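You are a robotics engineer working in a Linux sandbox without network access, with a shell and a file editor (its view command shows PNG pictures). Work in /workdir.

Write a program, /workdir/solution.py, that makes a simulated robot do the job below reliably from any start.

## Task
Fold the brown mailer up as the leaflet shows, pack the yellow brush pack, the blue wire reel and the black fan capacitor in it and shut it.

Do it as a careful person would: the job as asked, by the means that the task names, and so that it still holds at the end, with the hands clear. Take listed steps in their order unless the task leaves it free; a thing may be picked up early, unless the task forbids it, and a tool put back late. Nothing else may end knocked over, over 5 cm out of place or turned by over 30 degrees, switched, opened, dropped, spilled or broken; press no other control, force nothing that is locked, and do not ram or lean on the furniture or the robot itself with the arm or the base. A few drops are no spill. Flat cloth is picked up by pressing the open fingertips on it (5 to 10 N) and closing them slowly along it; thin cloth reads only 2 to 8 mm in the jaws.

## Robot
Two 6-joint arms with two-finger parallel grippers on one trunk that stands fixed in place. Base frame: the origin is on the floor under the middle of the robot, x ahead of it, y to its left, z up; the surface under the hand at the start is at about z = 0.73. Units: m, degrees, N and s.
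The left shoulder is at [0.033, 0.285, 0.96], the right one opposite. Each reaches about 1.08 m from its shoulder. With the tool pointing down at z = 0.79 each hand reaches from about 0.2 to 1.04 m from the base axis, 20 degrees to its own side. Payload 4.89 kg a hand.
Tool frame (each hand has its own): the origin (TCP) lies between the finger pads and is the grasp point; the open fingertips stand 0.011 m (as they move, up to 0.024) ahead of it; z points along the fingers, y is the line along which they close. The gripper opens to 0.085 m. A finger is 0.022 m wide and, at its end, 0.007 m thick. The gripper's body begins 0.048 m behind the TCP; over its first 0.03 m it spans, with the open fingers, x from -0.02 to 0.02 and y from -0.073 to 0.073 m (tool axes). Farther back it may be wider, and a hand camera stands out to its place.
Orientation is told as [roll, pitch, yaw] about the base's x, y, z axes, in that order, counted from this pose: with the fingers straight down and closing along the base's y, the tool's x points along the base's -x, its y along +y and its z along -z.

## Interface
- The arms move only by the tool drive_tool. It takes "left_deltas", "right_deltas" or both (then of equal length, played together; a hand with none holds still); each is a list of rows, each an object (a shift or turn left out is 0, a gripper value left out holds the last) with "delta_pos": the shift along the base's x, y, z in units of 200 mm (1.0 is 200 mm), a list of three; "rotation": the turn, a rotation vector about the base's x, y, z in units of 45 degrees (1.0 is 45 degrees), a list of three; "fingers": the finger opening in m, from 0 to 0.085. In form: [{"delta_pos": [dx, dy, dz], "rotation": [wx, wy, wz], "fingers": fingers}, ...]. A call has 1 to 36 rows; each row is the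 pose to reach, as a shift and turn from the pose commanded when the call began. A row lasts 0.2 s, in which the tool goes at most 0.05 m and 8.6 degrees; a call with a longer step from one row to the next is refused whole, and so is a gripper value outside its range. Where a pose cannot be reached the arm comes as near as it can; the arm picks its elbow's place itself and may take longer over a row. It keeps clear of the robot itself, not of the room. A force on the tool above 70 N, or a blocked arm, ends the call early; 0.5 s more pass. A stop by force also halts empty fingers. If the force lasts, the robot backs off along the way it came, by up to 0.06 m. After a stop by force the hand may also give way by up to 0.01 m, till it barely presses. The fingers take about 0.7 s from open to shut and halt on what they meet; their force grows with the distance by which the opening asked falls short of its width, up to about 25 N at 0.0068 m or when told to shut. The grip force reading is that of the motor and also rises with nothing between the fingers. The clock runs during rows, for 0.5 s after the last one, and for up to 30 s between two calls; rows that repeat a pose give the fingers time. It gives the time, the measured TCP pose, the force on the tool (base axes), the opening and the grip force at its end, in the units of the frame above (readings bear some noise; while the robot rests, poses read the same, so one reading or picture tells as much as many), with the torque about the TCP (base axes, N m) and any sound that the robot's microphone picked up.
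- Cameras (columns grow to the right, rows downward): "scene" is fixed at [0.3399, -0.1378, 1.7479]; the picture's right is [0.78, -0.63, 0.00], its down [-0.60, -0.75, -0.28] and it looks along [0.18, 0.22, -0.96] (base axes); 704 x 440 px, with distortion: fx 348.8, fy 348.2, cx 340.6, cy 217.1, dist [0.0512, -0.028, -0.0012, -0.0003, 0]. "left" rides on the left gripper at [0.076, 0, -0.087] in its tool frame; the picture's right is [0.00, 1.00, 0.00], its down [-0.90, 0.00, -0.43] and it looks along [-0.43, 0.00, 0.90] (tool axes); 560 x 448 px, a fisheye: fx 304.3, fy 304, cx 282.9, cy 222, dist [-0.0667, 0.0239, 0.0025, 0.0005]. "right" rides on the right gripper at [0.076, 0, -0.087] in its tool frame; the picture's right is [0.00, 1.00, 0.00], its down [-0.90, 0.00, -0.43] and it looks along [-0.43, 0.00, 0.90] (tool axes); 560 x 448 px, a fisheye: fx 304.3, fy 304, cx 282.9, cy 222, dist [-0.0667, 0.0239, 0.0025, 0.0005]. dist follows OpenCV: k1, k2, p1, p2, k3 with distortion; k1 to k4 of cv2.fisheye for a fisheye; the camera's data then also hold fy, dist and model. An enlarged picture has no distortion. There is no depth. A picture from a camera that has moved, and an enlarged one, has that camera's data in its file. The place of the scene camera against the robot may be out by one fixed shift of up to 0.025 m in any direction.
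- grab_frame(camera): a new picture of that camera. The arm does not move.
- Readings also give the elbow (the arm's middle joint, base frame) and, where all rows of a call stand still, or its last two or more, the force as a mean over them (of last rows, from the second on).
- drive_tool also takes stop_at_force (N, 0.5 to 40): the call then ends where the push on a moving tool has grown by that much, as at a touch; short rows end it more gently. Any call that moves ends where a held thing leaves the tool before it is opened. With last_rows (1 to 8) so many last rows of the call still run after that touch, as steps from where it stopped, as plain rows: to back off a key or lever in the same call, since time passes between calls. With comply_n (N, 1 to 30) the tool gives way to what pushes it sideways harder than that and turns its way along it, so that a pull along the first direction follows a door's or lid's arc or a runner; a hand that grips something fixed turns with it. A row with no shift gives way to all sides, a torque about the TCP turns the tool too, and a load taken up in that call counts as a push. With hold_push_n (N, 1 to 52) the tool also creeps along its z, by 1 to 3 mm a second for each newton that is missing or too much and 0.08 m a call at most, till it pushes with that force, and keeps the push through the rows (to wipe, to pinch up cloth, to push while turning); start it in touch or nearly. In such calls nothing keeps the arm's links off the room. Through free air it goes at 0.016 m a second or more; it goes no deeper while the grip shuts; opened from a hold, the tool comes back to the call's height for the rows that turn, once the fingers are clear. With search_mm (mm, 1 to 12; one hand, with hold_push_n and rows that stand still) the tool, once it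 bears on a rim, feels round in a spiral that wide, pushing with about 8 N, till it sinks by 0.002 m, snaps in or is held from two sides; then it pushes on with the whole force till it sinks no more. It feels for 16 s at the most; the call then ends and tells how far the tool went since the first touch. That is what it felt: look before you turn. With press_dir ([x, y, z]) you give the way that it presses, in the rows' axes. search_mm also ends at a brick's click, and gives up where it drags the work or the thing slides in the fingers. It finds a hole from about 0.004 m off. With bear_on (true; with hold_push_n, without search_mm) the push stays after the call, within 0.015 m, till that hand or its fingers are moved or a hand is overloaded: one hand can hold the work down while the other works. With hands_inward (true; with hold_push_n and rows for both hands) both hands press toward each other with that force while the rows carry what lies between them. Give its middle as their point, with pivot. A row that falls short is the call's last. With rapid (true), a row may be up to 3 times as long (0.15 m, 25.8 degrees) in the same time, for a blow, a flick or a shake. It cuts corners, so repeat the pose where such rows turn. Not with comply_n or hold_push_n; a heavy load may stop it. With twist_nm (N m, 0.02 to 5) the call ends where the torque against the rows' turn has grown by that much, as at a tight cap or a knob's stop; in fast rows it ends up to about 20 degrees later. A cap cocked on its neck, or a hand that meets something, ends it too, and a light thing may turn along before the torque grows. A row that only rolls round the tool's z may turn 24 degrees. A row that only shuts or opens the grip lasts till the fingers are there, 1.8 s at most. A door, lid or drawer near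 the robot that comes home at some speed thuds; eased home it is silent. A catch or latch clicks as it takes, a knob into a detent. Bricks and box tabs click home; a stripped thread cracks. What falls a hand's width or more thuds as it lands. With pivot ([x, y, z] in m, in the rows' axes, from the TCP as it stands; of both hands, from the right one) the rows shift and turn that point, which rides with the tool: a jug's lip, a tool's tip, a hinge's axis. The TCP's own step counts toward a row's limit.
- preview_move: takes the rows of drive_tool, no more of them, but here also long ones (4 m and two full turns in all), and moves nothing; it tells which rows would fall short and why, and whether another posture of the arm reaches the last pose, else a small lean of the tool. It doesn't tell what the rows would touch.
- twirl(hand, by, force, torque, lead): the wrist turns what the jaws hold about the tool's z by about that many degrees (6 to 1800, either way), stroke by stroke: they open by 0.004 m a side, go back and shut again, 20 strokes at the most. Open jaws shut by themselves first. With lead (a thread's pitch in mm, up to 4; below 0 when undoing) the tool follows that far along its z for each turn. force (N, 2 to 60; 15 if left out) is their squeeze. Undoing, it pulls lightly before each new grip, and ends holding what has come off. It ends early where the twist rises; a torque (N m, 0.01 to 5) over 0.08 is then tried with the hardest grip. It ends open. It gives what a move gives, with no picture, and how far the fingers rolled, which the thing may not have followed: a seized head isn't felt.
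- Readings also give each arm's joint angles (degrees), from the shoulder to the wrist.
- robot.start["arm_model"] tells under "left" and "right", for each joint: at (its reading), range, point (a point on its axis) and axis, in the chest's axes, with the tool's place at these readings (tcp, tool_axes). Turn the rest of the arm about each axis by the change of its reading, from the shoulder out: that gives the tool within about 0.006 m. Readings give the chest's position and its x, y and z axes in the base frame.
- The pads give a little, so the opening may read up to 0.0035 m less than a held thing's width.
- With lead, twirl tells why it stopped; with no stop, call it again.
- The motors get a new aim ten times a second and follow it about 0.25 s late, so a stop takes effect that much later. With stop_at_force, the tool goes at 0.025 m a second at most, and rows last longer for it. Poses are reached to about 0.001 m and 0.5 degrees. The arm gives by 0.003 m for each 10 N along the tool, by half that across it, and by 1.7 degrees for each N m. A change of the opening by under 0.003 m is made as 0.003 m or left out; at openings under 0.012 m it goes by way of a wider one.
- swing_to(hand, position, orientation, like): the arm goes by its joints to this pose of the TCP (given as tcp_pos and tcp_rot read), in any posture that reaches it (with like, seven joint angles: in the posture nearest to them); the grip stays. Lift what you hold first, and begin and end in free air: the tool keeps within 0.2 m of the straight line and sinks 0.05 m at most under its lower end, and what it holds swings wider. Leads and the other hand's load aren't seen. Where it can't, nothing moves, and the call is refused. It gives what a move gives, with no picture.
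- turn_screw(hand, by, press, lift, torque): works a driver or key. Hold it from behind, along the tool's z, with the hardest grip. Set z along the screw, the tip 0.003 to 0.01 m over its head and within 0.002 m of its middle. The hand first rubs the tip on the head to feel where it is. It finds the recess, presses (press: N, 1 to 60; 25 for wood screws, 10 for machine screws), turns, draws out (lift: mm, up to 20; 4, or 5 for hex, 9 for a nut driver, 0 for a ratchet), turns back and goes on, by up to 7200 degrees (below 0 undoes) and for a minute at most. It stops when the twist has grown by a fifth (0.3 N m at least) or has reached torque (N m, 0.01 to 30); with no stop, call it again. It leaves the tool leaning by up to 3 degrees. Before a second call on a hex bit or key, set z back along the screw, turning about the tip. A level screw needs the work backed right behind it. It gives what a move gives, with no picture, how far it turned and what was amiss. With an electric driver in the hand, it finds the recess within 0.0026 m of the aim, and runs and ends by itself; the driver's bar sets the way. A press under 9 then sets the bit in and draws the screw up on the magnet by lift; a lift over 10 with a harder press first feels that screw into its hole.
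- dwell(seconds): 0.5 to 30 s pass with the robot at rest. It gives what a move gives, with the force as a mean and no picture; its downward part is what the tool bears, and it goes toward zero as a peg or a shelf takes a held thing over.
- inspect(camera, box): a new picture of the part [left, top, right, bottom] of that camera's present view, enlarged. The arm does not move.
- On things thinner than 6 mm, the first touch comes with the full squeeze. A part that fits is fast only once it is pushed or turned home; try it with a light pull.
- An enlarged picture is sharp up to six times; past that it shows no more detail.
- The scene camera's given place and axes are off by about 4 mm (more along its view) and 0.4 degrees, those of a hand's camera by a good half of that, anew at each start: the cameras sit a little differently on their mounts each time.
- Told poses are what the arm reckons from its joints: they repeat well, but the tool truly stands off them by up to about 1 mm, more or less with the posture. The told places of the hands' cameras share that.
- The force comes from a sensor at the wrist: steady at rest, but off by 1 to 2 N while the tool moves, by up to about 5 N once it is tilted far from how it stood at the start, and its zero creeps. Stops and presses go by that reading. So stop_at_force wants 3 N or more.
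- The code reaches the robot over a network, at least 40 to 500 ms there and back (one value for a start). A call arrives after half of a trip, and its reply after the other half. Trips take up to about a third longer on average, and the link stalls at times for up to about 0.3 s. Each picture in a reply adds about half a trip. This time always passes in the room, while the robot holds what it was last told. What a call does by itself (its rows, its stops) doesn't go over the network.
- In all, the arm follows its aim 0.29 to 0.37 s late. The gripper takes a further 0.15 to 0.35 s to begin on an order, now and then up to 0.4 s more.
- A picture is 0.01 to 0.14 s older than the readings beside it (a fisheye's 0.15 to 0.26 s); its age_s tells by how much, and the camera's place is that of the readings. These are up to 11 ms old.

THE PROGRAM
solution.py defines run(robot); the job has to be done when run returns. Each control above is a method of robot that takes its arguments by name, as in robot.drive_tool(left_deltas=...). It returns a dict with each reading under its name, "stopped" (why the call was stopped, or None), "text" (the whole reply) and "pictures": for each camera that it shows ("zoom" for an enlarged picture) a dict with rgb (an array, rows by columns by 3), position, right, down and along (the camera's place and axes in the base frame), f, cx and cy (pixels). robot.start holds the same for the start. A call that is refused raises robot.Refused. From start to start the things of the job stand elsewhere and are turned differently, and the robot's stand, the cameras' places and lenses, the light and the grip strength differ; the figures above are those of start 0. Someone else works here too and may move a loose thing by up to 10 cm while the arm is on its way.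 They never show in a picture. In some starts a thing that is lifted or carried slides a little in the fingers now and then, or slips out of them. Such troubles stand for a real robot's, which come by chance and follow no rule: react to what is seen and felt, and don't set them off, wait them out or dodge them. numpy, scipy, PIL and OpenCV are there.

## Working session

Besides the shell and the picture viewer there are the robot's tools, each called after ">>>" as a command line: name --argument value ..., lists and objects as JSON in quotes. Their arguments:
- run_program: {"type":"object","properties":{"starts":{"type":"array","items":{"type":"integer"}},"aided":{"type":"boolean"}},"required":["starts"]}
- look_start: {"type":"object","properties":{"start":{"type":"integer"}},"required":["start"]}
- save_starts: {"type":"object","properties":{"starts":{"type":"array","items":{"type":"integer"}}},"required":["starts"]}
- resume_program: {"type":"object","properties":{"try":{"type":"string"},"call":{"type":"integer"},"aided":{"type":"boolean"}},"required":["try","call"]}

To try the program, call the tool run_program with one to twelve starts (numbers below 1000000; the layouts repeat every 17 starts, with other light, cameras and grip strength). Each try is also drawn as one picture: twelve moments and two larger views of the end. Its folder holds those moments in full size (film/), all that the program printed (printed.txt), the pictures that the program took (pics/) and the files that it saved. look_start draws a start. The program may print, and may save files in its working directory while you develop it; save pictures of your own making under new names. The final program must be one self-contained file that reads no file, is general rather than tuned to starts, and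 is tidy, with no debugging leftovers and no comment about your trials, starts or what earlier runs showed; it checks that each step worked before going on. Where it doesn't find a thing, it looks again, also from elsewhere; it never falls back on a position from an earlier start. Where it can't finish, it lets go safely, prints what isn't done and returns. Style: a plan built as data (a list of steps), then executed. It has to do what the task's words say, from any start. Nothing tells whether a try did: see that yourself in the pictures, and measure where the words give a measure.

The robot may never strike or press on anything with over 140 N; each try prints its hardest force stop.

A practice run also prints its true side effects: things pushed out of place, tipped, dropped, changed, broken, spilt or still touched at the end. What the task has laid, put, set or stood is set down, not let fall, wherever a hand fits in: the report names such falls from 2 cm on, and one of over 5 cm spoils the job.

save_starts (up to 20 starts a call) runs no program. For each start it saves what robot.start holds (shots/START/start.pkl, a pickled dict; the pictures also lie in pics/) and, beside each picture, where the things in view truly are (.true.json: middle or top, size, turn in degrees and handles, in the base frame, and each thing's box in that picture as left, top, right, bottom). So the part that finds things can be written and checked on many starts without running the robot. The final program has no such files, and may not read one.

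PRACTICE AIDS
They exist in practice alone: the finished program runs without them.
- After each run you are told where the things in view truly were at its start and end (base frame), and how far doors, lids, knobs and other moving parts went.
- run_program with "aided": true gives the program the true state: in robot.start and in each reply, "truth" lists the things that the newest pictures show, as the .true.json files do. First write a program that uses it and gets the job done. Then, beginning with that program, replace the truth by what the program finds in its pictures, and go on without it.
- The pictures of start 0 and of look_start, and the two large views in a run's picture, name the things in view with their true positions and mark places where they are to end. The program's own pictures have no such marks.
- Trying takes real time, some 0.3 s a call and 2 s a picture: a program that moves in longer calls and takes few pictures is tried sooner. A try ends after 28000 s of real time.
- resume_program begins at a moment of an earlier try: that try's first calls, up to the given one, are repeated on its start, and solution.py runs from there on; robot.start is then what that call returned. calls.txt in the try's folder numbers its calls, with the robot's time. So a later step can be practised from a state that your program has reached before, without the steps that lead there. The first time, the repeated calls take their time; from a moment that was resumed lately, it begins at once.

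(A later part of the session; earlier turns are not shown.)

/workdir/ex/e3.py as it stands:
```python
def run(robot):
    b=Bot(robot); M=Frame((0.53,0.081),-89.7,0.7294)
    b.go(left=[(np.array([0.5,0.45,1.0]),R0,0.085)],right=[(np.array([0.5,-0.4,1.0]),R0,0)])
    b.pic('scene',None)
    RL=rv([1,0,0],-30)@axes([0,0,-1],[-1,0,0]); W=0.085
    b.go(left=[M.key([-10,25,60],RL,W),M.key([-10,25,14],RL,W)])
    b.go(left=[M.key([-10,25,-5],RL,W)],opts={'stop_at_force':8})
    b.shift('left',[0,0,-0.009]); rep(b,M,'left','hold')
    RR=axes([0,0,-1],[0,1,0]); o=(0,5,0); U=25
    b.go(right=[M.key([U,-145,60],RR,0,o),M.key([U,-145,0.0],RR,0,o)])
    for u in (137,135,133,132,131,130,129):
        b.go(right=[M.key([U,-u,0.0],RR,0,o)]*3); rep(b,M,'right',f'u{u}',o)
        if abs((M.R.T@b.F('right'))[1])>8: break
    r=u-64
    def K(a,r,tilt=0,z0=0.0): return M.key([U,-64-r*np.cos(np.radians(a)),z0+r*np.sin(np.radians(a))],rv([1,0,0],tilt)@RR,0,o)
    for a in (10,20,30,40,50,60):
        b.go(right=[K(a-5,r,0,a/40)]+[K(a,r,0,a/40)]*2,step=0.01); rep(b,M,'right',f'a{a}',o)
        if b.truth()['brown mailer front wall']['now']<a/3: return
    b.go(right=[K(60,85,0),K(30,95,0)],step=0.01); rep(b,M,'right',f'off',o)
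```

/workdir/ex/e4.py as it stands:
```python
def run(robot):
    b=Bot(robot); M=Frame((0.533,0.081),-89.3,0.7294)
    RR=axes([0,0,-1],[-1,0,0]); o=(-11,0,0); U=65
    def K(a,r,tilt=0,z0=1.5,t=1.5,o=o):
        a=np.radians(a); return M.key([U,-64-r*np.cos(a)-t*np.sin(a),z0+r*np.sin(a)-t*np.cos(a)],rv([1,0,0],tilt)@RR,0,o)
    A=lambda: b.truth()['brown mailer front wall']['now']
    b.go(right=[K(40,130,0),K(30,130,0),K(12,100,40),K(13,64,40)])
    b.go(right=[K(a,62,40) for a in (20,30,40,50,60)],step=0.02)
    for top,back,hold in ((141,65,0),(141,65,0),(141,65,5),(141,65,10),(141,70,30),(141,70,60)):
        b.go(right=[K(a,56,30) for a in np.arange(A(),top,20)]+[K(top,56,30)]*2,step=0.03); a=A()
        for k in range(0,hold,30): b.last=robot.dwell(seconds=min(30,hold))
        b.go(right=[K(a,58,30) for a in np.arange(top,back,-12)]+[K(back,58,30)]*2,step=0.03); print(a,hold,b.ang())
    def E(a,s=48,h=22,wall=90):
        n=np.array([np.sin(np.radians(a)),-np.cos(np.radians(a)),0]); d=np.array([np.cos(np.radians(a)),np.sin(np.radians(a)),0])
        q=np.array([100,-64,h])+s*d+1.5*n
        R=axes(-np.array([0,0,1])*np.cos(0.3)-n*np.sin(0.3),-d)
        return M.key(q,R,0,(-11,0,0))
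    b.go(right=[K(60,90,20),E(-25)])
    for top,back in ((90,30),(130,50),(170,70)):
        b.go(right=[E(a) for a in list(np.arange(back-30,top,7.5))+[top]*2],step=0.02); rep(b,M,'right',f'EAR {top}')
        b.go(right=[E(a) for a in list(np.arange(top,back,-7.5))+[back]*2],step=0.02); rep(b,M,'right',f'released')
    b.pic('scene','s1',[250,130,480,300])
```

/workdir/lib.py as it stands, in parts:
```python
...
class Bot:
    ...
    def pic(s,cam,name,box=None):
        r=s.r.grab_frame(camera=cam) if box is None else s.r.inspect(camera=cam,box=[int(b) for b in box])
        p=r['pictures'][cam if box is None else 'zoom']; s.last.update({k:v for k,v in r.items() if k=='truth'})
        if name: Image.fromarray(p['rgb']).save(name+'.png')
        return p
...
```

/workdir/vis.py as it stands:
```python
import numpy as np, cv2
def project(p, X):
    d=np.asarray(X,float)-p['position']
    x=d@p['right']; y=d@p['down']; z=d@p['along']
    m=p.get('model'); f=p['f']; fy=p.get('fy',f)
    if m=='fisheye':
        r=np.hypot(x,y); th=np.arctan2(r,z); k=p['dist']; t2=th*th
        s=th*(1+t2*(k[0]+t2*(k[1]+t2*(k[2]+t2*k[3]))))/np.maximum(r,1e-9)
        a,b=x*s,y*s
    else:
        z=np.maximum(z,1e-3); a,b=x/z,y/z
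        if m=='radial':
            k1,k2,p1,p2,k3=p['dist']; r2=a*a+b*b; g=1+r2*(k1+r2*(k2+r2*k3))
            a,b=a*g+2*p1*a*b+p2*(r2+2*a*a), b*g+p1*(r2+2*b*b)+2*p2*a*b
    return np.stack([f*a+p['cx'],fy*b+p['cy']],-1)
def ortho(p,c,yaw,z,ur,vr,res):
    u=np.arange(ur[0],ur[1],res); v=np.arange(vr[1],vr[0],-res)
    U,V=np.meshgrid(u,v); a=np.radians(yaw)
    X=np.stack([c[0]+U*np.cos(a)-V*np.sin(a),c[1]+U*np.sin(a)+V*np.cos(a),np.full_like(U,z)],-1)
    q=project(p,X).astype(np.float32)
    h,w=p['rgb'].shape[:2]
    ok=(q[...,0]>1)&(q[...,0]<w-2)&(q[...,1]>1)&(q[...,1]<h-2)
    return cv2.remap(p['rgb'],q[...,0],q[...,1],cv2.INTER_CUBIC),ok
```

View /workdir/m1.png

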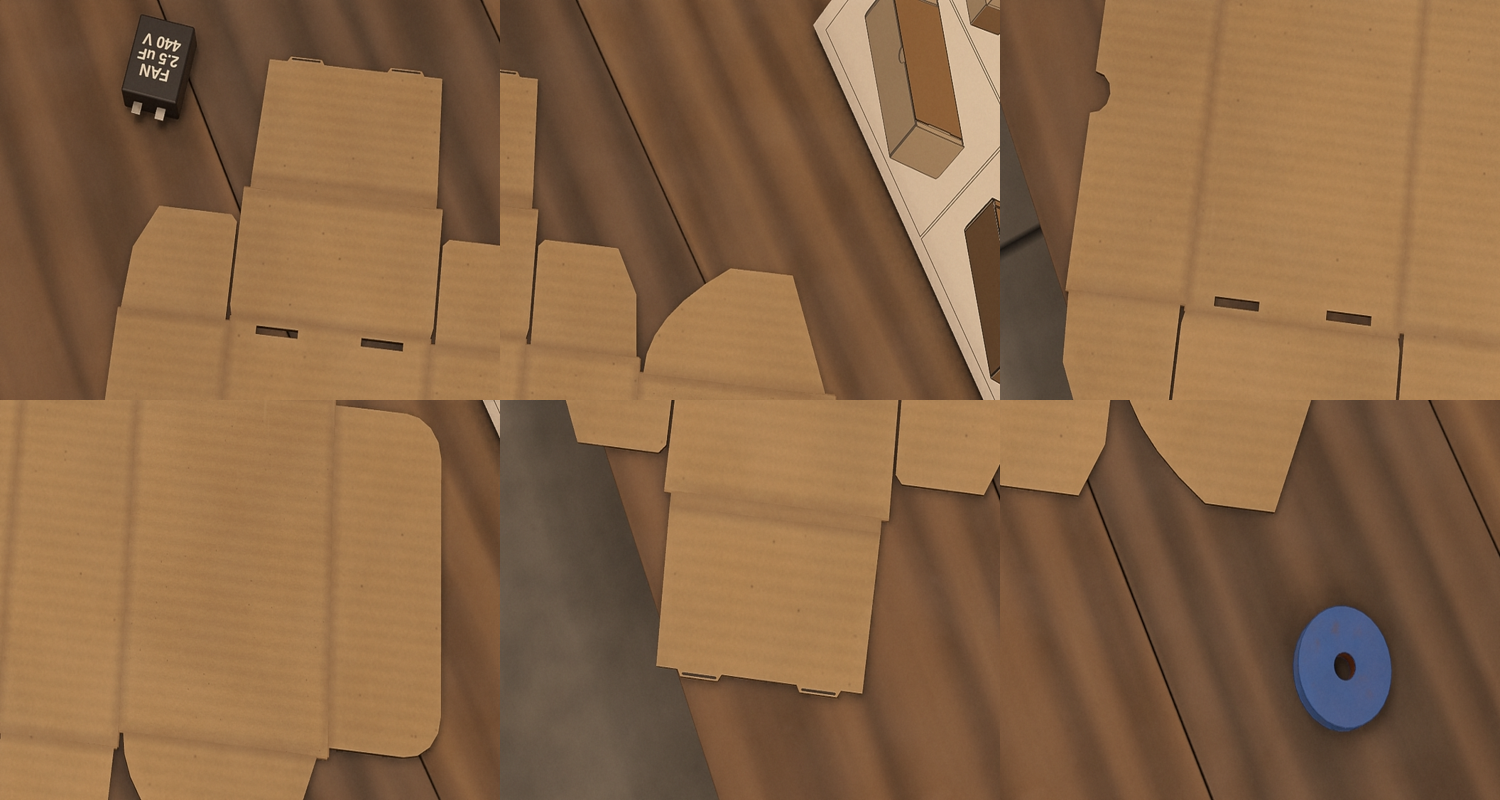

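```bash
mkdir -p /workdir/rep && cd /workdir/rep && cat > mock.py <<'E'
"""My own replica of the mailer and the two hands, with a mock of the robot's interface."""
import numpy as np, mujoco, pickle, cv2
from scipy.spatial import ConvexHull
from scipy.spatial.transform import Rotation as Rot
R0=np.diag([-1.,1,-1]); TZ=0.7294
def rect(a,b,c,d): return [(a,c),(b,c),(b,d),(a,d)]
def mir(p,su=1,sv=1): return [(su*u,sv*v) for u,v in p]
EAR=[(100.8,135.2),(135,132.6),(160.2,119),(160.2,71),(156.5,67.4),(100.8,67.4)]
WING=[(93.3,140),(104,142),(114,146),(126,155),(140,169),(156.3,192),(156.3,233),(93.3,255)]
TUCK=[(87.8,261.4),(87.8,308),(85,318.5),(77.3,326.2),(66.8,329)]; TUCK=TUCK+mir(TUCK,-1)[::-1]
P={'base':(None,None,None,rect(-103,103,-64,64),0),
 'front wall':('base',(0,-64),(-1,0),rect(-100.8,100.8,-137.1,-64),200),
 'back wall':('base',(0,64),(1,0),rect(-100.8,100.8,64,137.1),200),
 'lid':('back wall',(0,137.1),(1,0),rect(-93.3,93.3,137.1,261.4),186),
 'tuck flap':('lid',(0,261.4),(1,0),TUCK,175)}
for n,s in(('left',-1),('right',1)):
    P[n+' front ear']=('front wall',(s*99.8,0),(0,-s),mir(EAR,s,-1),68)
    P[n+' back ear']=('back wall',(s*99.8,0),(0,-s),mir(EAR,s),68)
    P[n+' outer wall']=('base',(s*103.3,0),(0,-s),mir(rect(103.3,176.4,-65.5,65.5),s),131)
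    P[n+' wall top']=(n+' outer wall',(s*176.4,0),(0,-s),mir(rect(177.3,183,-61.7,61.7),s),123)
    P[n+' inner wall']=(n+' wall top',(s*183,0),(0,-s),mir([(183,-61.5),(253.3,-58.6),(253.3,58.6),(183,61.5)],s),123)
    P[n+' lid wing']=('lid',(s*92.2,0),(0,-s),mir(WING,s),115)
def tip_ahead(w): return 0.011+np.sqrt(0.057**2-(0.0375-(0.0853-w)/2)**2)-0.043
def xml(items,mu):
    meshes=[]
    def mesh(n,V): meshes.append(f'<mesh name="{n}" vertex="{" ".join("%.5f"%x for x in np.ravel(V)/1000)}"/>'); return f'type="mesh" mesh="{n}"'
    def panel(n):
        par,piv,ax,out,L=P[n]; k=n.replace(' ','_')
        V=[(u,v,z) for u,v in out for z in(-1.5,1.5)]
        if len(out)==4 and 'inner' not in n:
            a=np.array(V); g=f'type="box" pos="{" ".join(map(str,a.mean(0)/1000))}" size="{" ".join(map(str,np.ptp(a,axis=0)/2000))}"'
        else: g=mesh(k,V)
        j='<freejoint name="base"/>' if par is None else f'<joint name="{n}" pos="{piv[0]/1000} {piv[1]/1000} 0" axis="{ax[0]} {ax[1]} 0" range="-120 {95 if ("top" in n or "inner" in n) else 178}" armature="2e-5" damping="0.004" frictionloss="0.01" stiffness="1" solimpfriction="0.99 0.999 0.001" solreffriction="0.004 1"/>'
        return f'<body name="{n}">{j}<geom name="{n}" {g} density="170" friction="0.4" contype="1" conaffinity="7"/>'+''.join(panel(c) for c in P if P[c][0]==n)+'</body>'
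    def hand(h,ct):
        A=f'contype="{ct}" conaffinity="{9}" priority="1" mass="0.01"'
        s=f'<body name="{h}c" gravcomp="1"><freejoint name="{h}c"/><inertial pos="0 0 0" mass="1e4" diaginertia="1e3 1e3 1e3"/><body name="{h}" gravcomp="1"><inertial pos="0 0 0" mass="1" diaginertia=".01 .01 .01"/>'
        for i,k in enumerate((3000,1700,3200)): s+=f'<joint name="{h}s{i}" type="slide" axis="{" ".join(map(str,np.eye(3)[i]))}" stiffness="{k}" damping="120"/>'
        for i in range(3): s+=f'<joint name="{h}r{i}" axis="{" ".join(map(str,np.eye(3)[i]))}" stiffness="34" damping="1.5"/>'
        s+=f'<geom name="{h} palm" {mesh(h+"palm",[(x*a,y*b,z) for a,b,z in((15,14,-50),(20,38,-62),(30,38,-100)) for x in(-1,1) for y in(-1,1)])} {A} friction="0.6"/>'
        s+=f'<geom name="{h} body" type="cylinder" pos="0 0 -0.17" size="0.04 0.07" {A} friction="0.6"/><geom name="{h} wrist" type="capsule" pos="0 0 -0.245" size="0.045 0.02" {A} friction="0.6"/>'
        s+=f'<geom name="{h} sidebox" type="box" pos="-0.04 0 -0.104" size="0.012 0.016 0.019" {A} friction="0.6"/><geom name="{h} camera" type="box" pos="0.08 0 -0.1" size="0.015 0.018 0.018" {A} friction="0.6"/><geom name="{h} bracket" type="box" pos="0.05 0 -0.125" size="0.03 0.015 0.008" {A} friction="0.6"/>'
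        for f,g in(('A',1),('B',-1)):
            s+=f'<body name="{h}{f}" gravcomp="1"><inertial pos="0 0 0" mass="0.1" diaginertia="1e-4 1e-4 1e-4"/><joint name="{h}{f}y" type="slide" axis="0 {g} 0" damping="20"/><joint name="{h}{f}z" type="slide" axis="0 0 1" damping="20"/>'
            s+=f'<geom name="{h} pad{f}" {mesh(h+"pad"+f,[(x*a,g*y,z) for a,z in((8,0),(11,-3),(11,-37.5)) for x in(-1,1) for y in(0,6)])} {A} friction="{mu}"/>'
            s+=f'<geom name="{h} follower{f}" {mesh(h+"fol"+f,[(x,g*y,z) for x in(-7.5,7.5) for y,z in((6,-6),(12.5,-8),(30,-45),(28,-54),(6,-52))])} {A} friction="{mu}"/>'
            s+=f'<body name="{h}{f}l" pos="0 {g*0.0075} -0.0445" gravcomp="1"><inertial pos="0 0 0" mass="0.01" diaginertia="1e-4 1e-4 1e-4"/><joint name="{h}{f}l" axis="{-g} 0 0" damping="0.5" armature="0.002"/><geom name="{h} link{f}" type="box" pos="0 0 -0.0285" size="0.0195 0.0045 0.033" {A} friction="0.6"/></body>'
            s+=f'<body name="{h}{f}o" pos="0 {g*0.0255} -0.051" gravcomp="1"><inertial pos="0 0 0" mass="0.01" diaginertia="1e-4 1e-4 1e-4"/><joint name="{h}{f}o" axis="{-g} 0 0" damping="0.5" armature="0.002"/><geom name="{h} coupler{f}" type="box" pos="0 0 -0.0235" size="0.0135 0.006 0.028" {A} friction="0.6"/></body></body>'
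        return s+'</body></body>'
    body=panel('base')+hand('left',2)+hand('right',4)
    for n,(p,sz,yaw) in items.items():
        g=f'type="cylinder" size="{sz[0]/2} {sz[2]/2}"' if 'reel' in n else f'type="box" size="{sz[0]/2} {sz[1]/2} {sz[2]/2}"'
        body+=f'<body name="{n}" pos="{p[0]} {p[1]} {TZ+sz[2]/2}" euler="0 0 {yaw}"><freejoint/><geom name="{n}" {g} mass="0.035" friction="0.4" contype="1" conaffinity="7"/></body>'
    act=''.join(f'<position name="{h}{f}y" joint="{h}{f}y" kp="7000" forcerange="-25 25"/><position name="{h}{f}z" joint="{h}{f}z" kp="30000"/><position name="{h}{f}l" joint="{h}{f}l" kp="50"/><position name="{h}{f}o" joint="{h}{f}o" kp="50"/>' for h in('left','right') for f in 'AB')
    eq=''.join(f'<joint joint1="{h}Ay" joint2="{h}By" solref="0.004 1" solimp="0.99 0.999 0.001"/>' for h in('left','right'))
    ex=''.join(f'<exclude body1="{n} outer wall" body2="{n} inner wall"/>' for n in('left','right'))
    return f'''<mujoco><option timestep="0.001" integrator="implicitfast" cone="elliptic" impratio="5"/><default><geom solref="0.004 1" solimp="0.98 0.999 0.0005"/></default><asset>{"".join(meshes)}</asset>
<worldbody><geom name="table" type="plane" pos="0 0 {TZ}" size="2 2 .1" friction="0.38" contype="8" conaffinity="7"/>{body}</worldbody><actuator>{act}</actuator><equality>{eq}</equality><contact>{ex}</contact></mujoco>'''
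class Refused(Exception): pass
class Mock:
    Refused=Refused
    def __init__(s,c=(0.53,0.0),yaw=-90,items={},mu=0.8,angles={},folds={}):
        s.m=m=mujoco.MjModel.from_xml_string(xml(items,mu)); s.d=d=mujoco.MjData(m); s.items=items
        d.qpos[:3]=[c[0],c[1],TZ+0.0015]; d.qpos[3:7]=[np.cos(np.radians(yaw/2)),0,0,np.sin(np.radians(yaw/2))]
        s.names=[n for n in P if n!='base']; J=[m.joint(n) for n in s.names]
        s.ji=np.array([j.id for j in J]); s.qi=np.array([j.qposadr[0] for j in J]); s.vi=np.array([j.dofadr[0] for j in J])
        s.L=np.array([P[n][4] for n in s.names])/1000; s.th0=np.zeros(16); s.big=np.full(16,15.); s.creep=np.zeros(16); s.latched={'left':False,'right':False}
        for n,a in folds.items():
            i=s.names.index(n); s.big[i]=a; s.creep[i]=1; s.th0[i]=0.6*(a-15)+min(10,a/9)-8.5*min(1,(a-15)/40); d.qpos[s.qi[i]]=np.radians(angles.get(n,s.th0[i]+8))
        for n,a in angles.items(): d.qpos[s.qi[s.names.index(n)]]=np.radians(a)
        s.H=('left','right'); s.cmd={'left':(np.array([0.5,0.25,1.0]),R0),'right':(np.array([0.5,-0.25,1.0]),R0)}
        s.w={h:0.085 for h in s.H}; s.wnow=dict(s.w); s.cq={h:m.joint(h+'c').qposadr[0] for h in s.H}; s.cv={h:m.joint(h+'c').dofadr[0] for h in s.H}
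        s.sq={h:m.joint(h+'s0').qposadr[0] for h in s.H}; s.ai={h:m.actuator(h+'Ay').id for h in s.H}; s.fq={h:m.joint(h+'Ay').qposadr[0] for h in s.H}
        s.gn=[m.geom(i).name for i in range(m.ngeom)]; s.touch={}; s.frames=[]; s.calls=0; s.minhh=1; s.poses=[]; s.sound=None
        for h in s.H:
            for f in 'AB': d.joint(h+f+'y').qpos=0.0425; d.joint(h+f+'z').qpos=0.011
        s.hg={h:[i for i,n in enumerate(s.gn) if n.startswith(h+' ') and n not in P] for h in s.H}
        s.play(s.cmd,s.cmd,0.5); s.start=s.reply()
    def crease(s,dt):
        th=np.degrees(s.d.qpos[s.qi]); s.big=np.maximum(s.big,np.abs(th)); x=np.minimum(1,(s.big-15)/40)
        e0=15+0.4*(s.big-15)+8.5*x; held=np.abs(th-s.th0)>e0-np.minimum(10,s.big/9)*s.creep-3
        s.creep=np.where(held,s.creep+(1-s.creep)*dt/2.5,s.creep)*np.exp(-np.maximum(0,th-getattr(s,'thp',th))*held/15); s.thp=th
        e=e0-np.minimum(10,s.big/9)*s.creep*x; s.th0=np.clip(s.th0,th-e,th+e)
        k=s.L*(1.5-0.55*x)/np.radians(e0); s.m.jnt_stiffness[s.ji]=k; s.m.qpos_spring[s.qi]=np.radians(s.th0); s.m.dof_frictionloss[s.vi]=k*np.radians(1+7.5*x)
        for n in s.H:
            I=[s.names.index(n+q) for q in(' outer wall',' wall top',' inner wall')]
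            if not s.latched[n] and abs(th[I[0]]-90)<5 and th[I].sum()>267: s.latched[n]=True; s.sound='click'
            if s.latched[n]: s.m.qpos_spring[s.qi[I]]=np.pi/2; s.m.jnt_stiffness[s.ji[I]]=6
    def force(s,h): return s.R(h)@(s.d.qpos[s.sq[h]:s.sq[h]+3]*np.array([3000,1700,3200]))
    def R(s,h): return s.d.body(h).xmat.reshape(3,3).copy()
    def play(s,A,B,T,stop=None):
        d=s.d; n=max(1,int(round(T/0.02))); r={h:Rot.from_matrix(A[h][1].T@B[h][1]).as_rotvec() for h in s.H}
        Q={h:(Rot.from_matrix(A[h][1])*Rot.from_rotvec(np.outer(np.arange(n+1)/n,r[h]))).as_quat()[:,[3,0,1,2]] for h in s.H}
        for k in range(n):
            for h in s.H:
                q,v=s.cq[h],s.cv[h]; d.qpos[q:q+3]=A[h][0]+(B[h][0]-A[h][0])*k/n; d.qpos[q+3:q+7]=Q[h][k]
                d.qvel[v:v+3]=(B[h][0]-A[h][0])/(n*0.02); d.qvel[v+3:v+6]=r[h]/(n*0.02)
                s.wnow[h]+=np.clip(s.w[h]-s.wnow[h],-0.0024,0.0024); w=float(np.clip(2*d.qpos[s.fq[h]],0,0.0853)); a=np.arcsin((w/2-0.005)/0.057)
                c=[s.wnow[h]/2-(0.002 if s.wnow[h]<1e-4 and w>0.001 else 0),tip_ahead(w),a,0.78*(a+0.087)-0.66+0.75*w/0.085*0.0+0.0]
                c[3]=np.arctan2(w/2+0.0255-(0.056+0.006*w/0.085),0.045); i=s.ai[h]; d.ctrl[i:i+8]=c+c
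            s.crease(0.02); mujoco.mj_step(s.m,d,20)
            if k%2==0:
                f=np.zeros(6)
                for i in range(d.ncon):
                    a,b=s.gn[d.contact.geom1[i]],s.gn[d.contact.geom2[i]]
                    if 'table' in(a,b) and (a in P or b in P or a in s.items or b in s.items): continue
                    mujoco.mj_contactForce(s.m,d,i,f)
                    if f[0]>0.3: key=' / '.join(sorted((a,b))); s.touch[key]=max(s.touch.get(key,0),f[0])
            if stop:
                why=stop()
                if why: return why,{h:(A[h][0]+(B[h][0]-A[h][0])*(k+1)/n,Rot.from_quat(Q[h][k+1][[1,2,3,0]]).as_matrix()) for h in s.H}
        return None,B
    def gap(s):
        return min(mujoco.mj_geomDistance(s.m,s.d,a,b,0.1,None) for a in s.hg['left'] for b in s.hg['right'])
    def drive_tool(s,left_deltas=None,right_deltas=None,stop_at_force=None,**kw):
        assert not kw,kw
        rows={'left':left_deltas,'right':right_deltas}; N=len(left_deltas or right_deltas); assert 1<=N<=36
        c0=dict(s.cmd); F0={h:s.force(h) for h in s.H}; why=None; s.sound=None
        for i in range(N):
            B=dict(s.cmd); T=0.2; mv={}
            for h in s.H:
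                if rows[h]:
                    r=rows[h][i]; B[h]=(c0[h][0]+0.2*np.array(r.get('delta_pos',[0,0,0])),Rot.from_rotvec(np.radians(45)*np.array(r.get('rotation',[0,0,0]))).as_matrix()@c0[h][1])
                    dp=B[h][0]-s.cmd[h][0]; dist=np.linalg.norm(dp); ang=np.degrees(Rot.from_matrix(B[h][1]@s.cmd[h][1].T).magnitude())
                    if dist>0.05 or ang>8.6: raise Refused(f'step {dist} {ang}')
                    if 'fingers' in r:
                        assert 0<=r['fingers']<=0.085
                        if dist<1e-6 and ang<1e-3 and abs(r['fingers']-s.w[h])>1e-3: T=max(T,0.3+abs(r['fingers']-s.wnow[h])/0.12)
                        s.w[h]=r['fingers']
                    if dist>1e-6: mv[h]=dp/dist
                    if stop_at_force: T=max(T,dist/0.025)
            def stop():
                for h in s.H:
                    if np.linalg.norm(s.force(h))>70: return 'overload'
                    if stop_at_force and h in mv and -(s.force(h)-F0[h])@mv[h]>stop_at_force: return 'touch'
            why,s.cmd=s.play(s.cmd,B,T,stop); s.poses.append(dict(s.cmd))
            if np.linalg.norm(s.cmd['left'][0]-s.cmd['right'][0])<0.35: s.minhh=min(s.minhh,s.gap())
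            if getattr(s,'rec',0) and len(s.poses)%s.rec==0: s.snap()
            if why: break
        s.play(s.cmd,s.cmd,0.5); return s.reply(why)
    def dwell(s,seconds): s.play(s.cmd,s.cmd,seconds); return s.reply()
    def grab_frame(s,camera): r=s.reply(); r['pictures']={camera:{'rgb':np.zeros((4,4,3),np.uint8)}}; return r
    def reply(s,why=None):
        s.calls+=1; d=s.d; r={'stopped':why,'text':'','clock':d.time}
        if s.sound: r['text']='sound: click'
        for h in s.H:
            r[h+'_tcp_pos']=d.body(h).xpos.copy().tolist(); r[h+'_tcp_rot']=Rot.from_matrix(s.R(h)@R0).as_euler('xyz',degrees=True).tolist()
            r[h+'_contact_force']=s.force(h).tolist(); r[h+'_gripper_width']=2*d.qpos[s.fq[h]]; r[h+'_finger_force']=abs(d.actuator_force[s.ai[h]])
        def thing(n,b):
            Rm=d.body(b).xmat.reshape(3,3); return {'name':n,'centre':d.body(b).xpos.copy().tolist(),'yaw':round(float(np.degrees(np.arctan2(Rm[1,0],Rm[0,0]))),1),'tilt':round(float(np.degrees(np.arccos(min(1,Rm[2,2])))))}
        r['truth']=[thing('brown mailer','base')]+[{'name':'brown mailer '+n,'now':float(np.degrees(d.qpos[q]))} for n,q in zip(s.names,s.qi)]+[thing(n,n) for n in s.items]
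        return r
    def report(s):
        out='; '.join(f'{k} {v:.0f}' for k,v in s.touch.items()).replace('left ','l ').replace('right ','r ')+f' | gap {s.minhh*1000:.0f}'; s.touch={}; s.minhh=1; return out
    def hulls(s):
        if not hasattr(s,'_h'):
            s._h=[]; m=s.m
            for g in range(1,m.ngeom):
                t,z=m.geom_type[g],m.geom_size[g]
                if t==6: V=np.array([(a,b,c) for a in(-1,1) for b in(-1,1) for c in(-1,1)])*z
                elif t==7: k=m.geom_dataid[g]; V=m.mesh_vert[m.mesh_vertadr[k]:m.mesh_vertadr[k]+m.mesh_vertnum[k]].astype(float)
                else: V=np.array([(z[0]*np.cos(a),z[0]*np.sin(a),c*(z[1]+(z[0] if t==3 else 0))) for a in np.arange(12)*np.pi/6 for c in(-1,1)])
                H=ConvexHull(V); s._h.append((g,V,H.simplices,H.equations[:,:3]))
        return s._h
    def snap(s): s.frames.append((s.d.time,s.d.geom_xpos.copy(),s.d.geom_xmat.copy(),s.d.qpos[:3].copy()))
    def draw(s,fr,az,el,at=(0,0,0.07),size=300,span=0.42):
        t,X,Mx,c=fr; a,e=np.radians([az,el]); f=np.array([np.cos(a)*np.cos(e),np.sin(a)*np.cos(e),-np.sin(e)]); r=np.array([np.sin(a),-np.cos(a),0]); dn=np.cross(f,r)
        C=np.stack([r,dn,f]); im=np.full((size,size,3),245,np.uint8); Z=np.full((size,size),9.); yy,xx=np.mgrid[:size,:size]
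        for g,V,S,Nn in s.hulls():
            Rm=Mx[g].reshape(3,3); W=(V@Rm.T+X[g]-c-at)@C.T; q=W[:,:2]*size/span+size/2; n=Nn@Rm.T@C.T; nm=s.gn[g]
            col=np.array((215,165,95) if nm in P else (230,230,40) if nm in s.items else (90,200,90) if 'pad' in nm else (110,130,220) if nm.startswith('left') else (220,110,110))
            for tri,nn in zip(S,n):
                if nn[2]>-1e-3: continue
                mk=np.zeros((size,size),np.uint8); cv2.fillConvexPoly(mk,np.round(q[tri]*16).astype(np.int32),1,shift=4); I=np.nonzero(mk)
                z=np.clip(W[tri[0],2]-((I[1]-q[tri[0],0])*nn[0]+(I[0]-q[tri[0],1])*nn[1])*span/size/nn[2],W[tri,2].min(),W[tri,2].max()); ok=z<Z[I]
                Z[I[0][ok],I[1][ok]]=z[ok]; im[I[0][ok],I[1][ok]]=col*(0.55+0.45*abs(nn@[0.45,0.6,0.66]))
        E=(np.abs(np.diff(Z,axis=0,prepend=9))>0.006)|(np.abs(np.diff(Z,axis=1,prepend=9))>0.006); im[E]//=2
        cv2.putText(im,f'{t:.1f}',(2,12),0,0.4,(0,0,0)); return im
    def sheet(s,name,views=((0,0),),cols=5,frames=None,**k):
        ims=[s.draw(f,*v,**k) for v in views for f in (frames or s.frames)]
        while len(ims)%cols: ims.append(np.zeros_like(ims[0]))
        cv2.imwrite(name,np.vstack([np.hstack(ims[i:i+cols]) for i in range(0,len(ims),cols)])[...,::-1])
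E
cat > t1.py <<'E'
import sys,time; sys.path.insert(0,'/workdir/rep')
from mock import Mock
ns={}; exec(open('/workdir/vis.py').read()+open('/workdir/lib.py').read()+open('/workdir/ex/e3.py').read(),ns)
r=Mock((0.53,0.081),-89.7); t=time.time(); ns['run'](r); print(r.report(),time.time()-t,r.d.time); r.snap()
exec(open('/workdir/ex/e4.py').read().replace("b.pic('scene','s1',[250,130,480,300])","").replace(',(141,70,30),(141,70,60)','').replace('b=Bot(robot)','robot.start=robot.reply(); b=Bot(robot); b.cmd=dict(robot.cmd)').replace('(0.533,0.081),-89.3','(0.531,0.081),-89.7'),ns); ns['run'](r); print(r.report(),time.time()-t,r.d.time); r.snap()
r.sheet('/workdir/m1.png',views=((0,20),(90,0)),cols=4,size=350,span=0.55)
E
python3 t1.py; cat /workdir/runs/012_start4/printed.txt | head -30
```

```text
hold l tip [-10.   24.7   6.4] F [-0.  0. 36.]  | 530 81 731 -89.7 t0
u137 r tip [  25. -138.    0.] F [ 0.  -1.6  0. ]  | 530 81 731 -89.7 t0
u135 r tip [  25.  -137.7    0. ] F [ 0.  -4.4  0.1]  | 530 81 731 -89.7 t0
u133 r tip [  25.  -137.4    0. ] F [ 0.1 -7.2  0.2]  | 530 81 731 -89.7 t0
u132 r tip [  25.1 -137.1    0. ] F [ 0.1 -8.5  0.2]  | 530 81 731 -89.7 t0
a10 r tip [  25.1 -136.2   11.7] F [ 0.2 -8.7 -1.1] F=9 | 530 81 731 -89.6 t0
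a20 r tip [  25.1 -133.4   23.4] F [ 0.3 -9.1 -1.1] F=18 | 531 81 731 -89.6 t0
a30 r tip [  25.1 -128.4   35. ] F [ 0.2 -9.1  0.9] F=27 | 531 81 731 -89.6 t0
a40 r tip [  25.1 -121.5   45.6] F [ 0.2 -9.   3. ] F=37 | 531 81 731 -89.6 t0
a50 r tip [  25.  -108.5   53.3] F [ 0.  -1.3  0. ] F=16 | 531 81 731 -89.6 t0
base / l padA 10; base / l padB 10; front wall / r padA 9 | gap 49 1.4390947818756104 20.100000000001582
137.68966709053166 0 F=76 | 531 81 731 -89.5 t0
137.70402574444023 0 F=78 | 531 81 731 -89.4 t0
137.71165891311486 5 F=82 | 531 81 731 -89.3 t0
137.5707575341767 10 F=82 | 532 81 731 -89.1 t0
EAR 90 r tip [112.4 -16.   18.9] F [ 1.1 -0.   0.6] F=88 rfe=88 | 531 81 731 -89.1 t0
released r tip [147.6 -50.4  18.7] F [-0. -0. -0.] F=82 rfe=47 | 531 81 731 -89.0 t0
EAR 130 r tip [ 78.8 -19.5  18.9] F [1.1 0.3 0.4] F=81 rfe=127 | 531 81 731 -89.0 t0
released r tip [140.1 -34.9  18.7] F [ 0.  0. -0.] F=80 rfe=71 | 531 81 731 -89.1 t0
EAR 170 r tip [ 54.9 -43.5  18.8] F [0.3 1.1 0.2] F=65 rfe=160 | 531 81 731 -89.2 t0
released r tip [127.7 -23.   18.7] F [ 0.  0. -0.] F=73 rfe=91 | 531 81 731 -89.3 t0
base / l padA 9; base / l padB 9; front wall / r padA 4; front wall / r padB 4; base / l front ear 24; base / r front ear 24; l front ear / l outer wall 8; r front ear / r outer wall 8; r front ear / r linkA 1; r front ear / r padB 2; r front ear / r padA 0 | gap -3 6.469154596328735 80.80000000002175
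   ! stopped in row 1 (left hand): touch
hold l tip [-10.2  25.2   8. ] F [ 0.3 -5.2 25.1]  | 530 81 731 -90.0 t0
u137 r tip [  24.7 -137.8   -0.1] F [-0.1 -0.7  0.6]  | 530 81 731 -90.0 t0
u135 r tip [  25.1 -137.1    0. ] F [-0.2 -4.4  0.1]  | 530 81 731 -90.0 t0
u133 r tip [  25.2 -136.    -0.4] F [ 1.2 -7.2  1.1]  | 531 81 731 -90.0 t0
u132 r tip [  25.2 -135.7   -0.4] F [ 1.2 -7.9  1.3]  | 531 81 731 -90.0 t0
u131 r tip [  24.9 -134.9   -0. ] F [ 2.  -9.   1.4]  | 532 81 731 -90.0 t0
a10 r tip [  25.3 -133.4   11.3] F [ 1.  -7.8 -1.9] F=9 | 533 81 731 -89.0 t0
a20 r tip [  25.4 -130.4   22.3] F [ 1.1 -8.2 -2. ] F=18 | 533 81 731 -89.0 t0
a30 r tip [  25.3 -125.5   33.7] F [ 0.9 -8.2 -0.2] F=27 | 533 81 731 -89.0 t0
a40 r tip [  25.5 -118.4   44.3] F [ 1.  -9.3  2.1] F=37 | 533 81 731 -89.0 t0
a50 r tip [  25.3 -110.1   53.6] F [ 2.1 -8.8  4.1] F=47 | 533 81 731 -89.0 t0
a60 r tip [  25.1 -100.    61.5] F [ 1.1 -8.4  6.3] F=57 | 533 81 731 -89.0 t0
off r tip [  24.9 -146.7   47.2] F [-0.3  0.7 -0.2] F=25 | 533 81 731 -89.0 t0
```

```bash
mkdir -p /workdir/src && cd /workdir/src && cat > a_motion.py <<'E'
import numpy as np
import cv2
from collections import namedtuple
from scipy.spatial.transform import Rotation

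# Lengths are in mm and angles in degrees, except in what is sent to or read from the robot.
# Mailer frame: origin on the table under the middle of the base panel, u to the right along the
# long side, v toward the lid, z up.

LEFT, RIGHT = -1, 1
HAND = {LEFT: 'left', RIGHT: 'right'}
UP = np.array([0.0, 0.0, 1.0])


class Trouble(Exception):
    """A step did not come out as it should."""


def sin(a):
    return np.sin(np.radians(a))


def cos(a):
    return np.cos(np.radians(a))


def vec(*x):
    return np.array(x, float)


def unit(x):
    return np.asarray(x, float) / np.linalg.norm(x)


def turn(rotation_vector):
    return Rotation.from_rotvec(np.radians(rotation_vector)).as_matrix()


def turn_between(a, b):
    return np.degrees(Rotation.from_matrix(b @ a.T).as_rotvec())


def ramp(x, xs, ys):
    return float(np.interp(x, xs, ys))


def span(a, b, step):
    """From a to b, both included, in even steps no longer than step."""
    return np.linspace(a, b, int(np.ceil(abs(b - a) / step)) + 1)


# ---------------------------------------------------------------------------------------------
# Tool poses and arm motion
# ---------------------------------------------------------------------------------------------

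Pose = namedtuple('Pose', 'p R w')          # TCP, tool axes as columns, finger opening
TOOL_DOWN_BASE = np.diag([-1.0, 1.0, -1.0])
TOOL_DOWN = turn([0, 0, 90]) @ TOOL_DOWN_BASE
PAD_HALF_WIDTH, PAD_THICKNESS = 11.0, 6.0


def tip_ahead(opening):
    """How far the fingertips stand ahead of the TCP."""
    return np.sqrt(57.0 ** 2 - (opening / 2 - 5.15) ** 2) - 32.0


def tool(at, yaw=0.0, lean=(0.0, 0.0), w=0.0, part=(0.0, 0.0, 0.0)):
    """The pose that puts a part of the fingers (tool axes, from between their tips) at a point.

    At yaw 0 the fingers close along u and the camera is on the front side; lean tilts the
    hand's body toward u and v."""
    R = turn([-lean[1], lean[0], 0]) @ turn([0, 0, yaw]) @ TOOL_DOWN
    return Pose(np.asarray(at, float) - R @ (np.asarray(part, float) + tip_ahead(w) * UP), R, w)


def shifted(pose, by):
    return pose._replace(p=pose.p + np.asarray(by, float))


def mirrored(pose, side):
    """A pose written for the right of the mailer, as it is on the given side."""
    if side == RIGHT:
        return pose
    flip = np.diag([-1.0, 1.0, 1.0])
    return Pose(flip @ pose.p, flip @ pose.R @ np.diag([1.0, -1.0, 1.0]), pose.w)


class Frame:
    """A level frame on the table."""

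    def __init__(self, x, y, z, yaw):
        self.origin, self.yaw, self.R = vec(x, y, z), yaw, turn([0, 0, yaw])

    def to_base(self, points):
        return np.asarray(points, float) @ self.R.T + self.origin

    def from_base(self, points):
        return (np.asarray(points, float) - self.origin) @ self.R

    def place(self, pose):
        return Pose(self.to_base(pose.p), self.R @ pose.R, pose.w)


class Arms:
    """Drives both hands through poses given in the base frame."""

    def __init__(self, robot):
        self.robot, self.reply = robot, robot.start
        self.aim = {side: self.pose(side) for side in HAND}
        self.heard = ''

    def reading(self, side, name):
        return np.asarray(self.reply[f'{HAND[side]}_{name}'], float)

    def opening(self, side):
        return 1000 * float(self.reading(side, 'gripper_width'))

    def pose(self, side):
        R = Rotation.from_euler('xyz', self.reading(side, 'tcp_rot'), degrees=True).as_matrix()
        opening = float(np.clip(self.opening(side), 0, 85))
        return Pose(1000 * self.reading(side, 'tcp_pos'), R @ TOOL_DOWN_BASE, opening)

    def force(self, side):
        return self.reading(side, 'contact_force')

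    def _rows(self, start, poses, step, swing):
        rows = []
        for goal in poses:
            rotation = turn_between(start.R, goal.R)
            n = max(1, int(np.ceil(max(np.linalg.norm(goal.p - start.p) / step,
                                       np.linalg.norm(rotation) / swing) - 1e-6)))
            rows += [Pose(start.p + (goal.p - start.p) * k / n, turn(rotation * k / n) @ start.R,
                          start.w + (goal.w - start.w) * k / n) for k in range(1, n + 1)]
            start = goal
        return rows

    def move(self, paths, step=45.0, swing=8.4, **options):
        """Plays {side: [pose, ...]}, at most step mm and swing degrees a row."""
        rows = {side: self._rows(self.aim[side], poses, step, swing) for side, poses in paths.items()}
        count = max(map(len, rows.values()))
        for first in range(0, count, 36):
            batch = {side: (r + r[-1:] * count)[first:min(first + 36, count)] for side, r in rows.items()}
            deltas = {f'{HAND[side]}_deltas': [
                {'delta_pos': ((pose.p - self.aim[side].p) / 200).tolist(),
                 'rotation': (turn_between(self.aim[side].R, pose.R) / 45).tolist(),
                 'fingers': float(np.clip(pose.w, 0, 85)) / 1000} for pose in poses]
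                for side, poses in batch.items()}
            self.reply = self.robot.drive_tool(**deltas, **options)
            self.heard += self.reply['text']
            for side, poses in batch.items():
                self.aim[side] = poses[-1]
            if self.reply['stopped']:
                for side in batch:
                    self.aim[side] = self.pose(side)._replace(w=self.aim[side].w)
                return self.reply['stopped']
        return None

    def shift(self, side, by, **options):
        return self.move({side: [shifted(self.aim[side], by)]}, **options)

    def grip(self, side, opening):
        self.move({side: [self.aim[side]._replace(w=opening)]})

    def wait(self, seconds):
        self.reply = self.robot.dwell(seconds=seconds)

    def press(self, side, direction, force, stiffness, gap, limit):
        """Closes a gap and leans on what is there with a force; gives how far the aim went."""
        rest, gone = self.force(side), 0.0
        advance = gap + force / stiffness
        for _ in range(6):
            advance = min(advance, limit - gone)
            self.move({side: [shifted(self.aim[side], advance * direction)] * 2}, step=8)
            gone += advance
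            felt = -(self.force(side) - rest) @ direction
            if abs(felt - force) < max(0.8, 0.15 * force):
                return gone
            advance = (force - felt) / stiffness + (1.0 if felt < 0.5 else 0.0)
        raise Trouble(f'the {HAND[side]} hand met {felt:.1f} N where it should meet {force:.1f} N')
E
cat > c_fold.py <<'E'

# ---------------------------------------------------------------------------------------------
# Folding
# ---------------------------------------------------------------------------------------------

class Folder:
    def __init__(self, arms, eyes):
        self.arms, self.eyes = arms, eyes

    @property
    def frame(self):
        return self.eyes.frame

    def go(self, hand, poses, side=RIGHT, **options):
        stopped = self.arms.move({hand: [self.frame.place(mirrored(p, side)) for p in poses]}, **options)
        if stopped:
            raise Trouble(f'the {HAND[hand]} hand was stopped: {stopped}')

    def both(self, worker, holder, side=RIGHT, **options):
        paths = {side: worker, -side: holder}
        stopped = self.arms.move({h: [self.frame.place(mirrored(p, side)) for p in poses] for h, poses in paths.items() if poses}, **options)
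        if stopped:
            raise Trouble(f'a hand was stopped: {stopped}')

    def here(self, hand, side=RIGHT):
        aim = self.arms.aim[hand]
        return mirrored(Pose(self.frame.from_base(aim.p), self.frame.R.T @ aim.R, aim.w), side)

    def hold(self, hand, force=30.0, gap=6.0):
        self.arms.press(hand, -UP, force, 3.2, gap, gap + force / 3.2 + 8)

    def find_edge(self, hand, inward, force, gap=5.0):
        """Sets the shut fingers on the table and leans them on an edge; gives the aim, as an offset."""
        start = self.arms.aim[hand].p
        self.arms.press(hand, -UP, 2.5, 3.2, 4.0, 10.0)
        self.arms.shift(hand, 0.7 * UP)
        self.arms.press(hand, self.frame.R @ inward, force, 1.5, gap, gap + force / 1.5 + 7)
        return (self.arms.aim[hand].p - start) @ self.frame.R

    def back_wall(self):
        hinge, r = vec(87.8, 64, 1.5), 222
        def on_edge(a, out=0.0, up=0.0):
            return tool(hinge + vec(out, r * cos(a), r * sin(a) - 1.5 + up), 0, (ramp(a, [5, 35], [0, 25]), -10), 0, (0, 6, 0))
        hold = tool((-30, 38, 9), 0, (0, -10), 85)
        self.both([on_edge(0, 5, 60), on_edge(0, 5, 5.5)], [shifted(hold, 60 * UP), hold])
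        self.hold(LEFT, 35)
        log(self, 'held')
        d = self.find_edge(RIGHT, vec(-1, 0, 0), 3.5)
        log(self, f'edge {d}')
        lift = lambda a: on_edge(a, 5 + d[0], 5.5 + d[2] - ramp(a, [0, 30], [0, 1]))
        self.go(RIGHT, [lift(a) for a in span(0, 15, 2.5)])
        log(self, 'lift15')
        self.go(RIGHT, [lift(a) for a in span(15, 50, 3.5)])
        log(self, 'lift50')
        self.go(RIGHT, [on_edge(50, 15), on_edge(45, 50)])
        log(self, 'off')
        self.eyes.locate()
        def under(a, u=68):
            return tool(vec(u, 64 + 225 * cos(a), 1.5 + 225 * sin(a)), ramp(a, [15, 95], [-90, 0]), (ramp(a, [60, 130], [50, 25]), 0), 0, (11, 0, 0))
        hold = tool((-170, -5, 11), -90, (-25, 0), 85)
        self.both([under(25, 150), under(4, 125), under(4)], [shifted(self.here(LEFT), 40 * UP), shifted(hold, 30 * UP), hold])
        self.hold(LEFT, 25)
        log(self, 'under')
        for a0, a1 in ((4, 45), (45, 95), (95, 146)):
            self.go(RIGHT, [under(a) for a in span(a0, a1, 6)])
            log(self, f'push{a1}')
        self.arms.wait(5)
        self.go(RIGHT, [under(a) for a in span(146, 72, 8)] + [under(72, 140)])
        log(self, 'free')

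    def front_wall(self):
        def on_edge(a, r, up=0.0):
            return tool(vec(45, -64 - r * cos(a), r * sin(a) + up), 90, (0, 0), 0, (0, -6, 0))
        hold = tool((-20, 25, 9), 0, (0, -5), 85)
        hold = tool((-55, 25, 9), 0, (0, -5), 85)
        self.both([tool((170, 50, 200)), on_edge(0, 78.1, 100), on_edge(0, 78.1, 5.5)], [shifted(self.here(LEFT), 40 * UP), tool((-170, -40, 60), 0, (0, -5), 85), tool((-55, -10, 60), 0, (0, -5), 85), hold])
        self.hold(LEFT, 35)
        log(self, 'held')
        d = self.find_edge(RIGHT, vec(0, 1, 0), 8)
        log(self, f'edge {d}')
        lift = lambda a: on_edge(a, 78.1 - d[1] + ramp(a, [25, 60], [0, 3]), 5.5 + d[2])
        self.go(RIGHT, [lift(a) for a in span(0, 25, 4)])
        log(self, 'lift25')
        self.go(RIGHT, [lift(a) for a in span(25, 65, 5)])
        log(self, 'lift65')
        def under(a, r=56):
            return tool(vec(65, -64 - r * cos(a) - 1.5 * sin(a), 1.5 + r * sin(a) - 1.5 * cos(a)), 0, (0, -ramp(a, [50, 90], [40, 30])), 0, (-11, 0, 0))
        self.go(RIGHT, [on_edge(55, 90), on_edge(35, 100), under(25, 105), under(13, 95), under(14, 64)])
        log(self, 'under')
        self.eyes.locate()
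        self.go(RIGHT, [under(a, ramp(a, [20, 80], [63, 56])) for a in span(14, 143, 10)])
        log(self, 'over')
        self.arms.wait(5)
        self.go(RIGHT, [under(a, 58) for a in span(143, 65, 12)] + [under(60, 90)])
        log(self, 'free')
E
cat > dev.py <<'E'

np.set_printoptions(precision=1, suppress=True, linewidth=200)
SH={'front wall':'F','back wall':'B','lid':'lid','tuck flap':'tuck','left front ear':'lfe','right front ear':'rfe','left back ear':'lbe','right back ear':'rbe','left outer wall':'lo','left wall top':'lt','left inner wall':'li','right outer wall':'ro','right wall top':'rt','right inner wall':'ri','left lid wing':'lw','right lid wing':'rw'}
def truth(arms): return {t['name']:t for t in arms.reply.get('truth',[])}
def log(job,tag=''):
    arms=job.arms; t=truth(arms); m=t.get('brown mailer',{})
    s=' '.join(f"{v}={t['brown mailer '+k]['now']:.0f}" for k,v in SH.items() if 'brown mailer '+k in t and abs(t['brown mailer '+k]['now'])>0.5)
    F=' '.join(f"{'LR'[h>0]}{job.frame.R.T@arms.force(h)}" for h in HAND).replace('  ',' ').replace('[ ','[')
    e=[f"{'LR'[h>0]}err{job.frame.R.T@(arms.pose(h).p-arms.aim[h].p)}" for h in HAND if np.linalg.norm(arms.pose(h).p-arms.aim[h].p)>1.5+0.45*np.linalg.norm(arms.force(h))]
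    print(f"{arms.reply['clock']:.0f} {tag}: {s} | {' '.join(str(int(round(x*1000))) for x in m.get('centre',[]))} {m.get('yaw')} t{m.get('tilt')} {F}",*e)
    extra={l.strip() for l in arms.heard.replace('clock:','\nclock:').split('\n') if l.strip() and not l.startswith(('left_','right_','clock','chest','right joints','left joints'))}
    if extra: print('    !',' / '.join(extra)[:400])
    arms.heard=''
    if hasattr(arms.robot,'report'): print('      ',arms.robot.report()); arms.robot.snap()
class TrueEyes:
    def __init__(s,arms): s.arms=arms; s.err=vec(0,0,0)
    def locate(s):
        t=truth(s.arms)
        if 'brown mailer' not in t: print('no truth'); return
        m=t['brown mailer']; yaw=m['yaw']
        A=[np.degrees(np.arctan2(*(k*np.array(t['brown mailer '+n]['axis'])[1::-1]))) for n,k in(('front wall',-1),('back wall',1)) if 'axis' in t.get('brown mailer '+n,{})]
        V=[np.array(t['brown mailer '+n]['pivot']) for n in('left outer wall','right outer wall') if 'pivot' in t.get('brown mailer '+n,{})]
        if len(V)==2: d=V[1]-V[0]; A.append(np.degrees(np.arctan2(d[1],d[0])))
        yaw=np.mean([yaw]+A)
        s.frame=Frame(m['centre'][0]*1000+s.err[0],m['centre'][1]*1000+s.err[1],729.4,yaw+s.err[2])
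E
cat > /workdir/rep/h.py <<'E'
import sys,time; sys.path.insert(0,'/workdir/rep')
from mock import Mock
import numpy as np
for f in ('a_motion','c_fold','dev'): exec(compile(open(f'/workdir/src/{f}.py').read(),f,'exec'))
def setup(**k):
    r=Mock(**k); arms=Arms(r); eyes=TrueEyes(arms); eyes.locate(); return r,Folder(arms,eyes)
E
cd /workdir/rep && cat > t2.py <<'E'
from h import *
r,J=setup()
try:
    J.back_wall(); J.eyes.locate(); J.front_wall()
except Trouble as e: print(e); log(J,'fail')
r.sheet('/workdir/m1.png',views=((20,25),),cols=6,size=260,span=0.7,at=(0.05,0,0.12))
E
python3 t2.py
```

```text
4 held:  | 530 0 731 -90.0 t0 L[-0.  0.4 37. ] R[0. 0. -0.]
       base / l padA 10; base / l padB 10 | gap 100
7 edge [-7.3  0.  -4.1]:  | 530 0 731 -89.9 t0 L[-0.1 0.3 37. ] R[2.9 0.1 0. ]
       base / l padA 9; base / l padB 9; r padA / table 3; r padB / table 3; r padA / tuck flap 3 | gap 100
9 lift15: B=10 lid=7 tuck=1 | 530 0 731 -89.9 t0 L[-0.2 0.1 37. ] R[2.3 0.1 -1.1]
       base / l padA 9; base / l padB 9; r padA / tuck flap 3 | gap 100
12 lift50: B=1 lid=-1 | 530 0 731 -89.8 t0 L[-0.3 0.2 37. ] R[0. 0. -0.]
       base / l padA 9; base / l padB 13; r padA / tuck flap 2 | gap 100
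12 off: B=1 lid=-1 | 530 0 731 -89.8 t0 L[-0.2 0.2 37. ] R[0. -0. -0.]
       base / l padA 9; base / l padB 9 | gap 100
17 under: B=1 lid=-1 | 527 1 731 -87.9 t0 L[0. -0. 27.4] R[-0. 0. -0.]
       l outer wall / l padA 7; l padB / l wall top 7 | gap 100
19 push45: B=1 lid=-1 | 527 1 731 -87.9 t0 L[0.1 -0. 27.4] R[0. 0. -0.]
       l outer wall / l padA 7; l padB / l wall top 7 | gap 1000
22 push95: B=1 lid=-1 | 527 1 731 -88.0 t0 L[0.1 -0. 27.4] R[0. 0. -0.]
       l outer wall / l padA 7; l padB / l wall top 7 | gap 1000
24 push146: B=1 lid=-1 lt=1 | 527 1 731 -88.0 t0 L[0.1 -0. 27.4] R[0. 0. -0.]
       l outer wall / l padA 7; l padB / l wall top 7 | gap 100
33 free: B=1 lid=-1 lt=1 | 527 1 731 -88.2 t0 L[0.2 -0. 27.4] R[0. -0. -0.]
       l outer wall / l padA 7; l padB / l wall top 7 | gap 100
39 held: B=1 lid=-1 | 527 1 731 -88.2 t0 L[0.  0.4 34.9] R[0. 0. -0.]
       base / l padA 5; base / l padB 9; l outer wall / l padA 4 | gap 53
42 edge [-0.  10.3 -5.9]: B=1 lid=-1 | 527 1 731 -88.0 t0 L[-0.  0.8 34.9] R[0.4 -7.5 1.2]
       base / l padA 5; base / l padB 9; l outer wall / l padA 3; r padB / table 1; r padA / table 1; front wall / r padB 8 | gap 55
45 lift25: F=21 B=1 lid=-1 | 528 1 731 -87.8 t0 L[-0.1 1.9 34.9] R[0.9 -8.1 -0.6]
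       base / l padA 5; base / l padB 9; front wall / r padB 7; l outer wall / l padA 3; r padB / table 1 | gap 52
47 lift65: F=8 B=1 lid=-1 | 528 1 731 -87.7 t0 L[-0.1 1.7 34.9] R[-0. -0. -0.]
       base / l padA 6; base / l padB 10; front wall / r padB 7; l outer wall / l padA 4 | gap 0
51 under: F=6 B=1 lid=-1 | 529 1 731 -87.5 t0 L[-0.1 2. 34.9] R[0.3 -4.7 1. ]
       base / l padA 11; base / l padB 9; l outer wall / l padA 7; front wall / r padA 4; front wall / r padB 3 | gap 67
54 over: F=7 B=1 lid=-1 | 529 1 731 -87.3 t0 L[0.1 1.5 34.9] R[-0. 0. -0.]
       base / l padA 5; base / l padB 9; front wall / r padA 4; front wall / r padB 4; l outer wall / l padA 3 | gap 43
61 free: F=8 B=1 lid=-1 | 529 1 731 -87.3 t0 L[0.  0.6 34.9] R[0. 0. -0.]
       base / l padA 5; base / l padB 9; l outer wall / l padA 3 | gap 43
```

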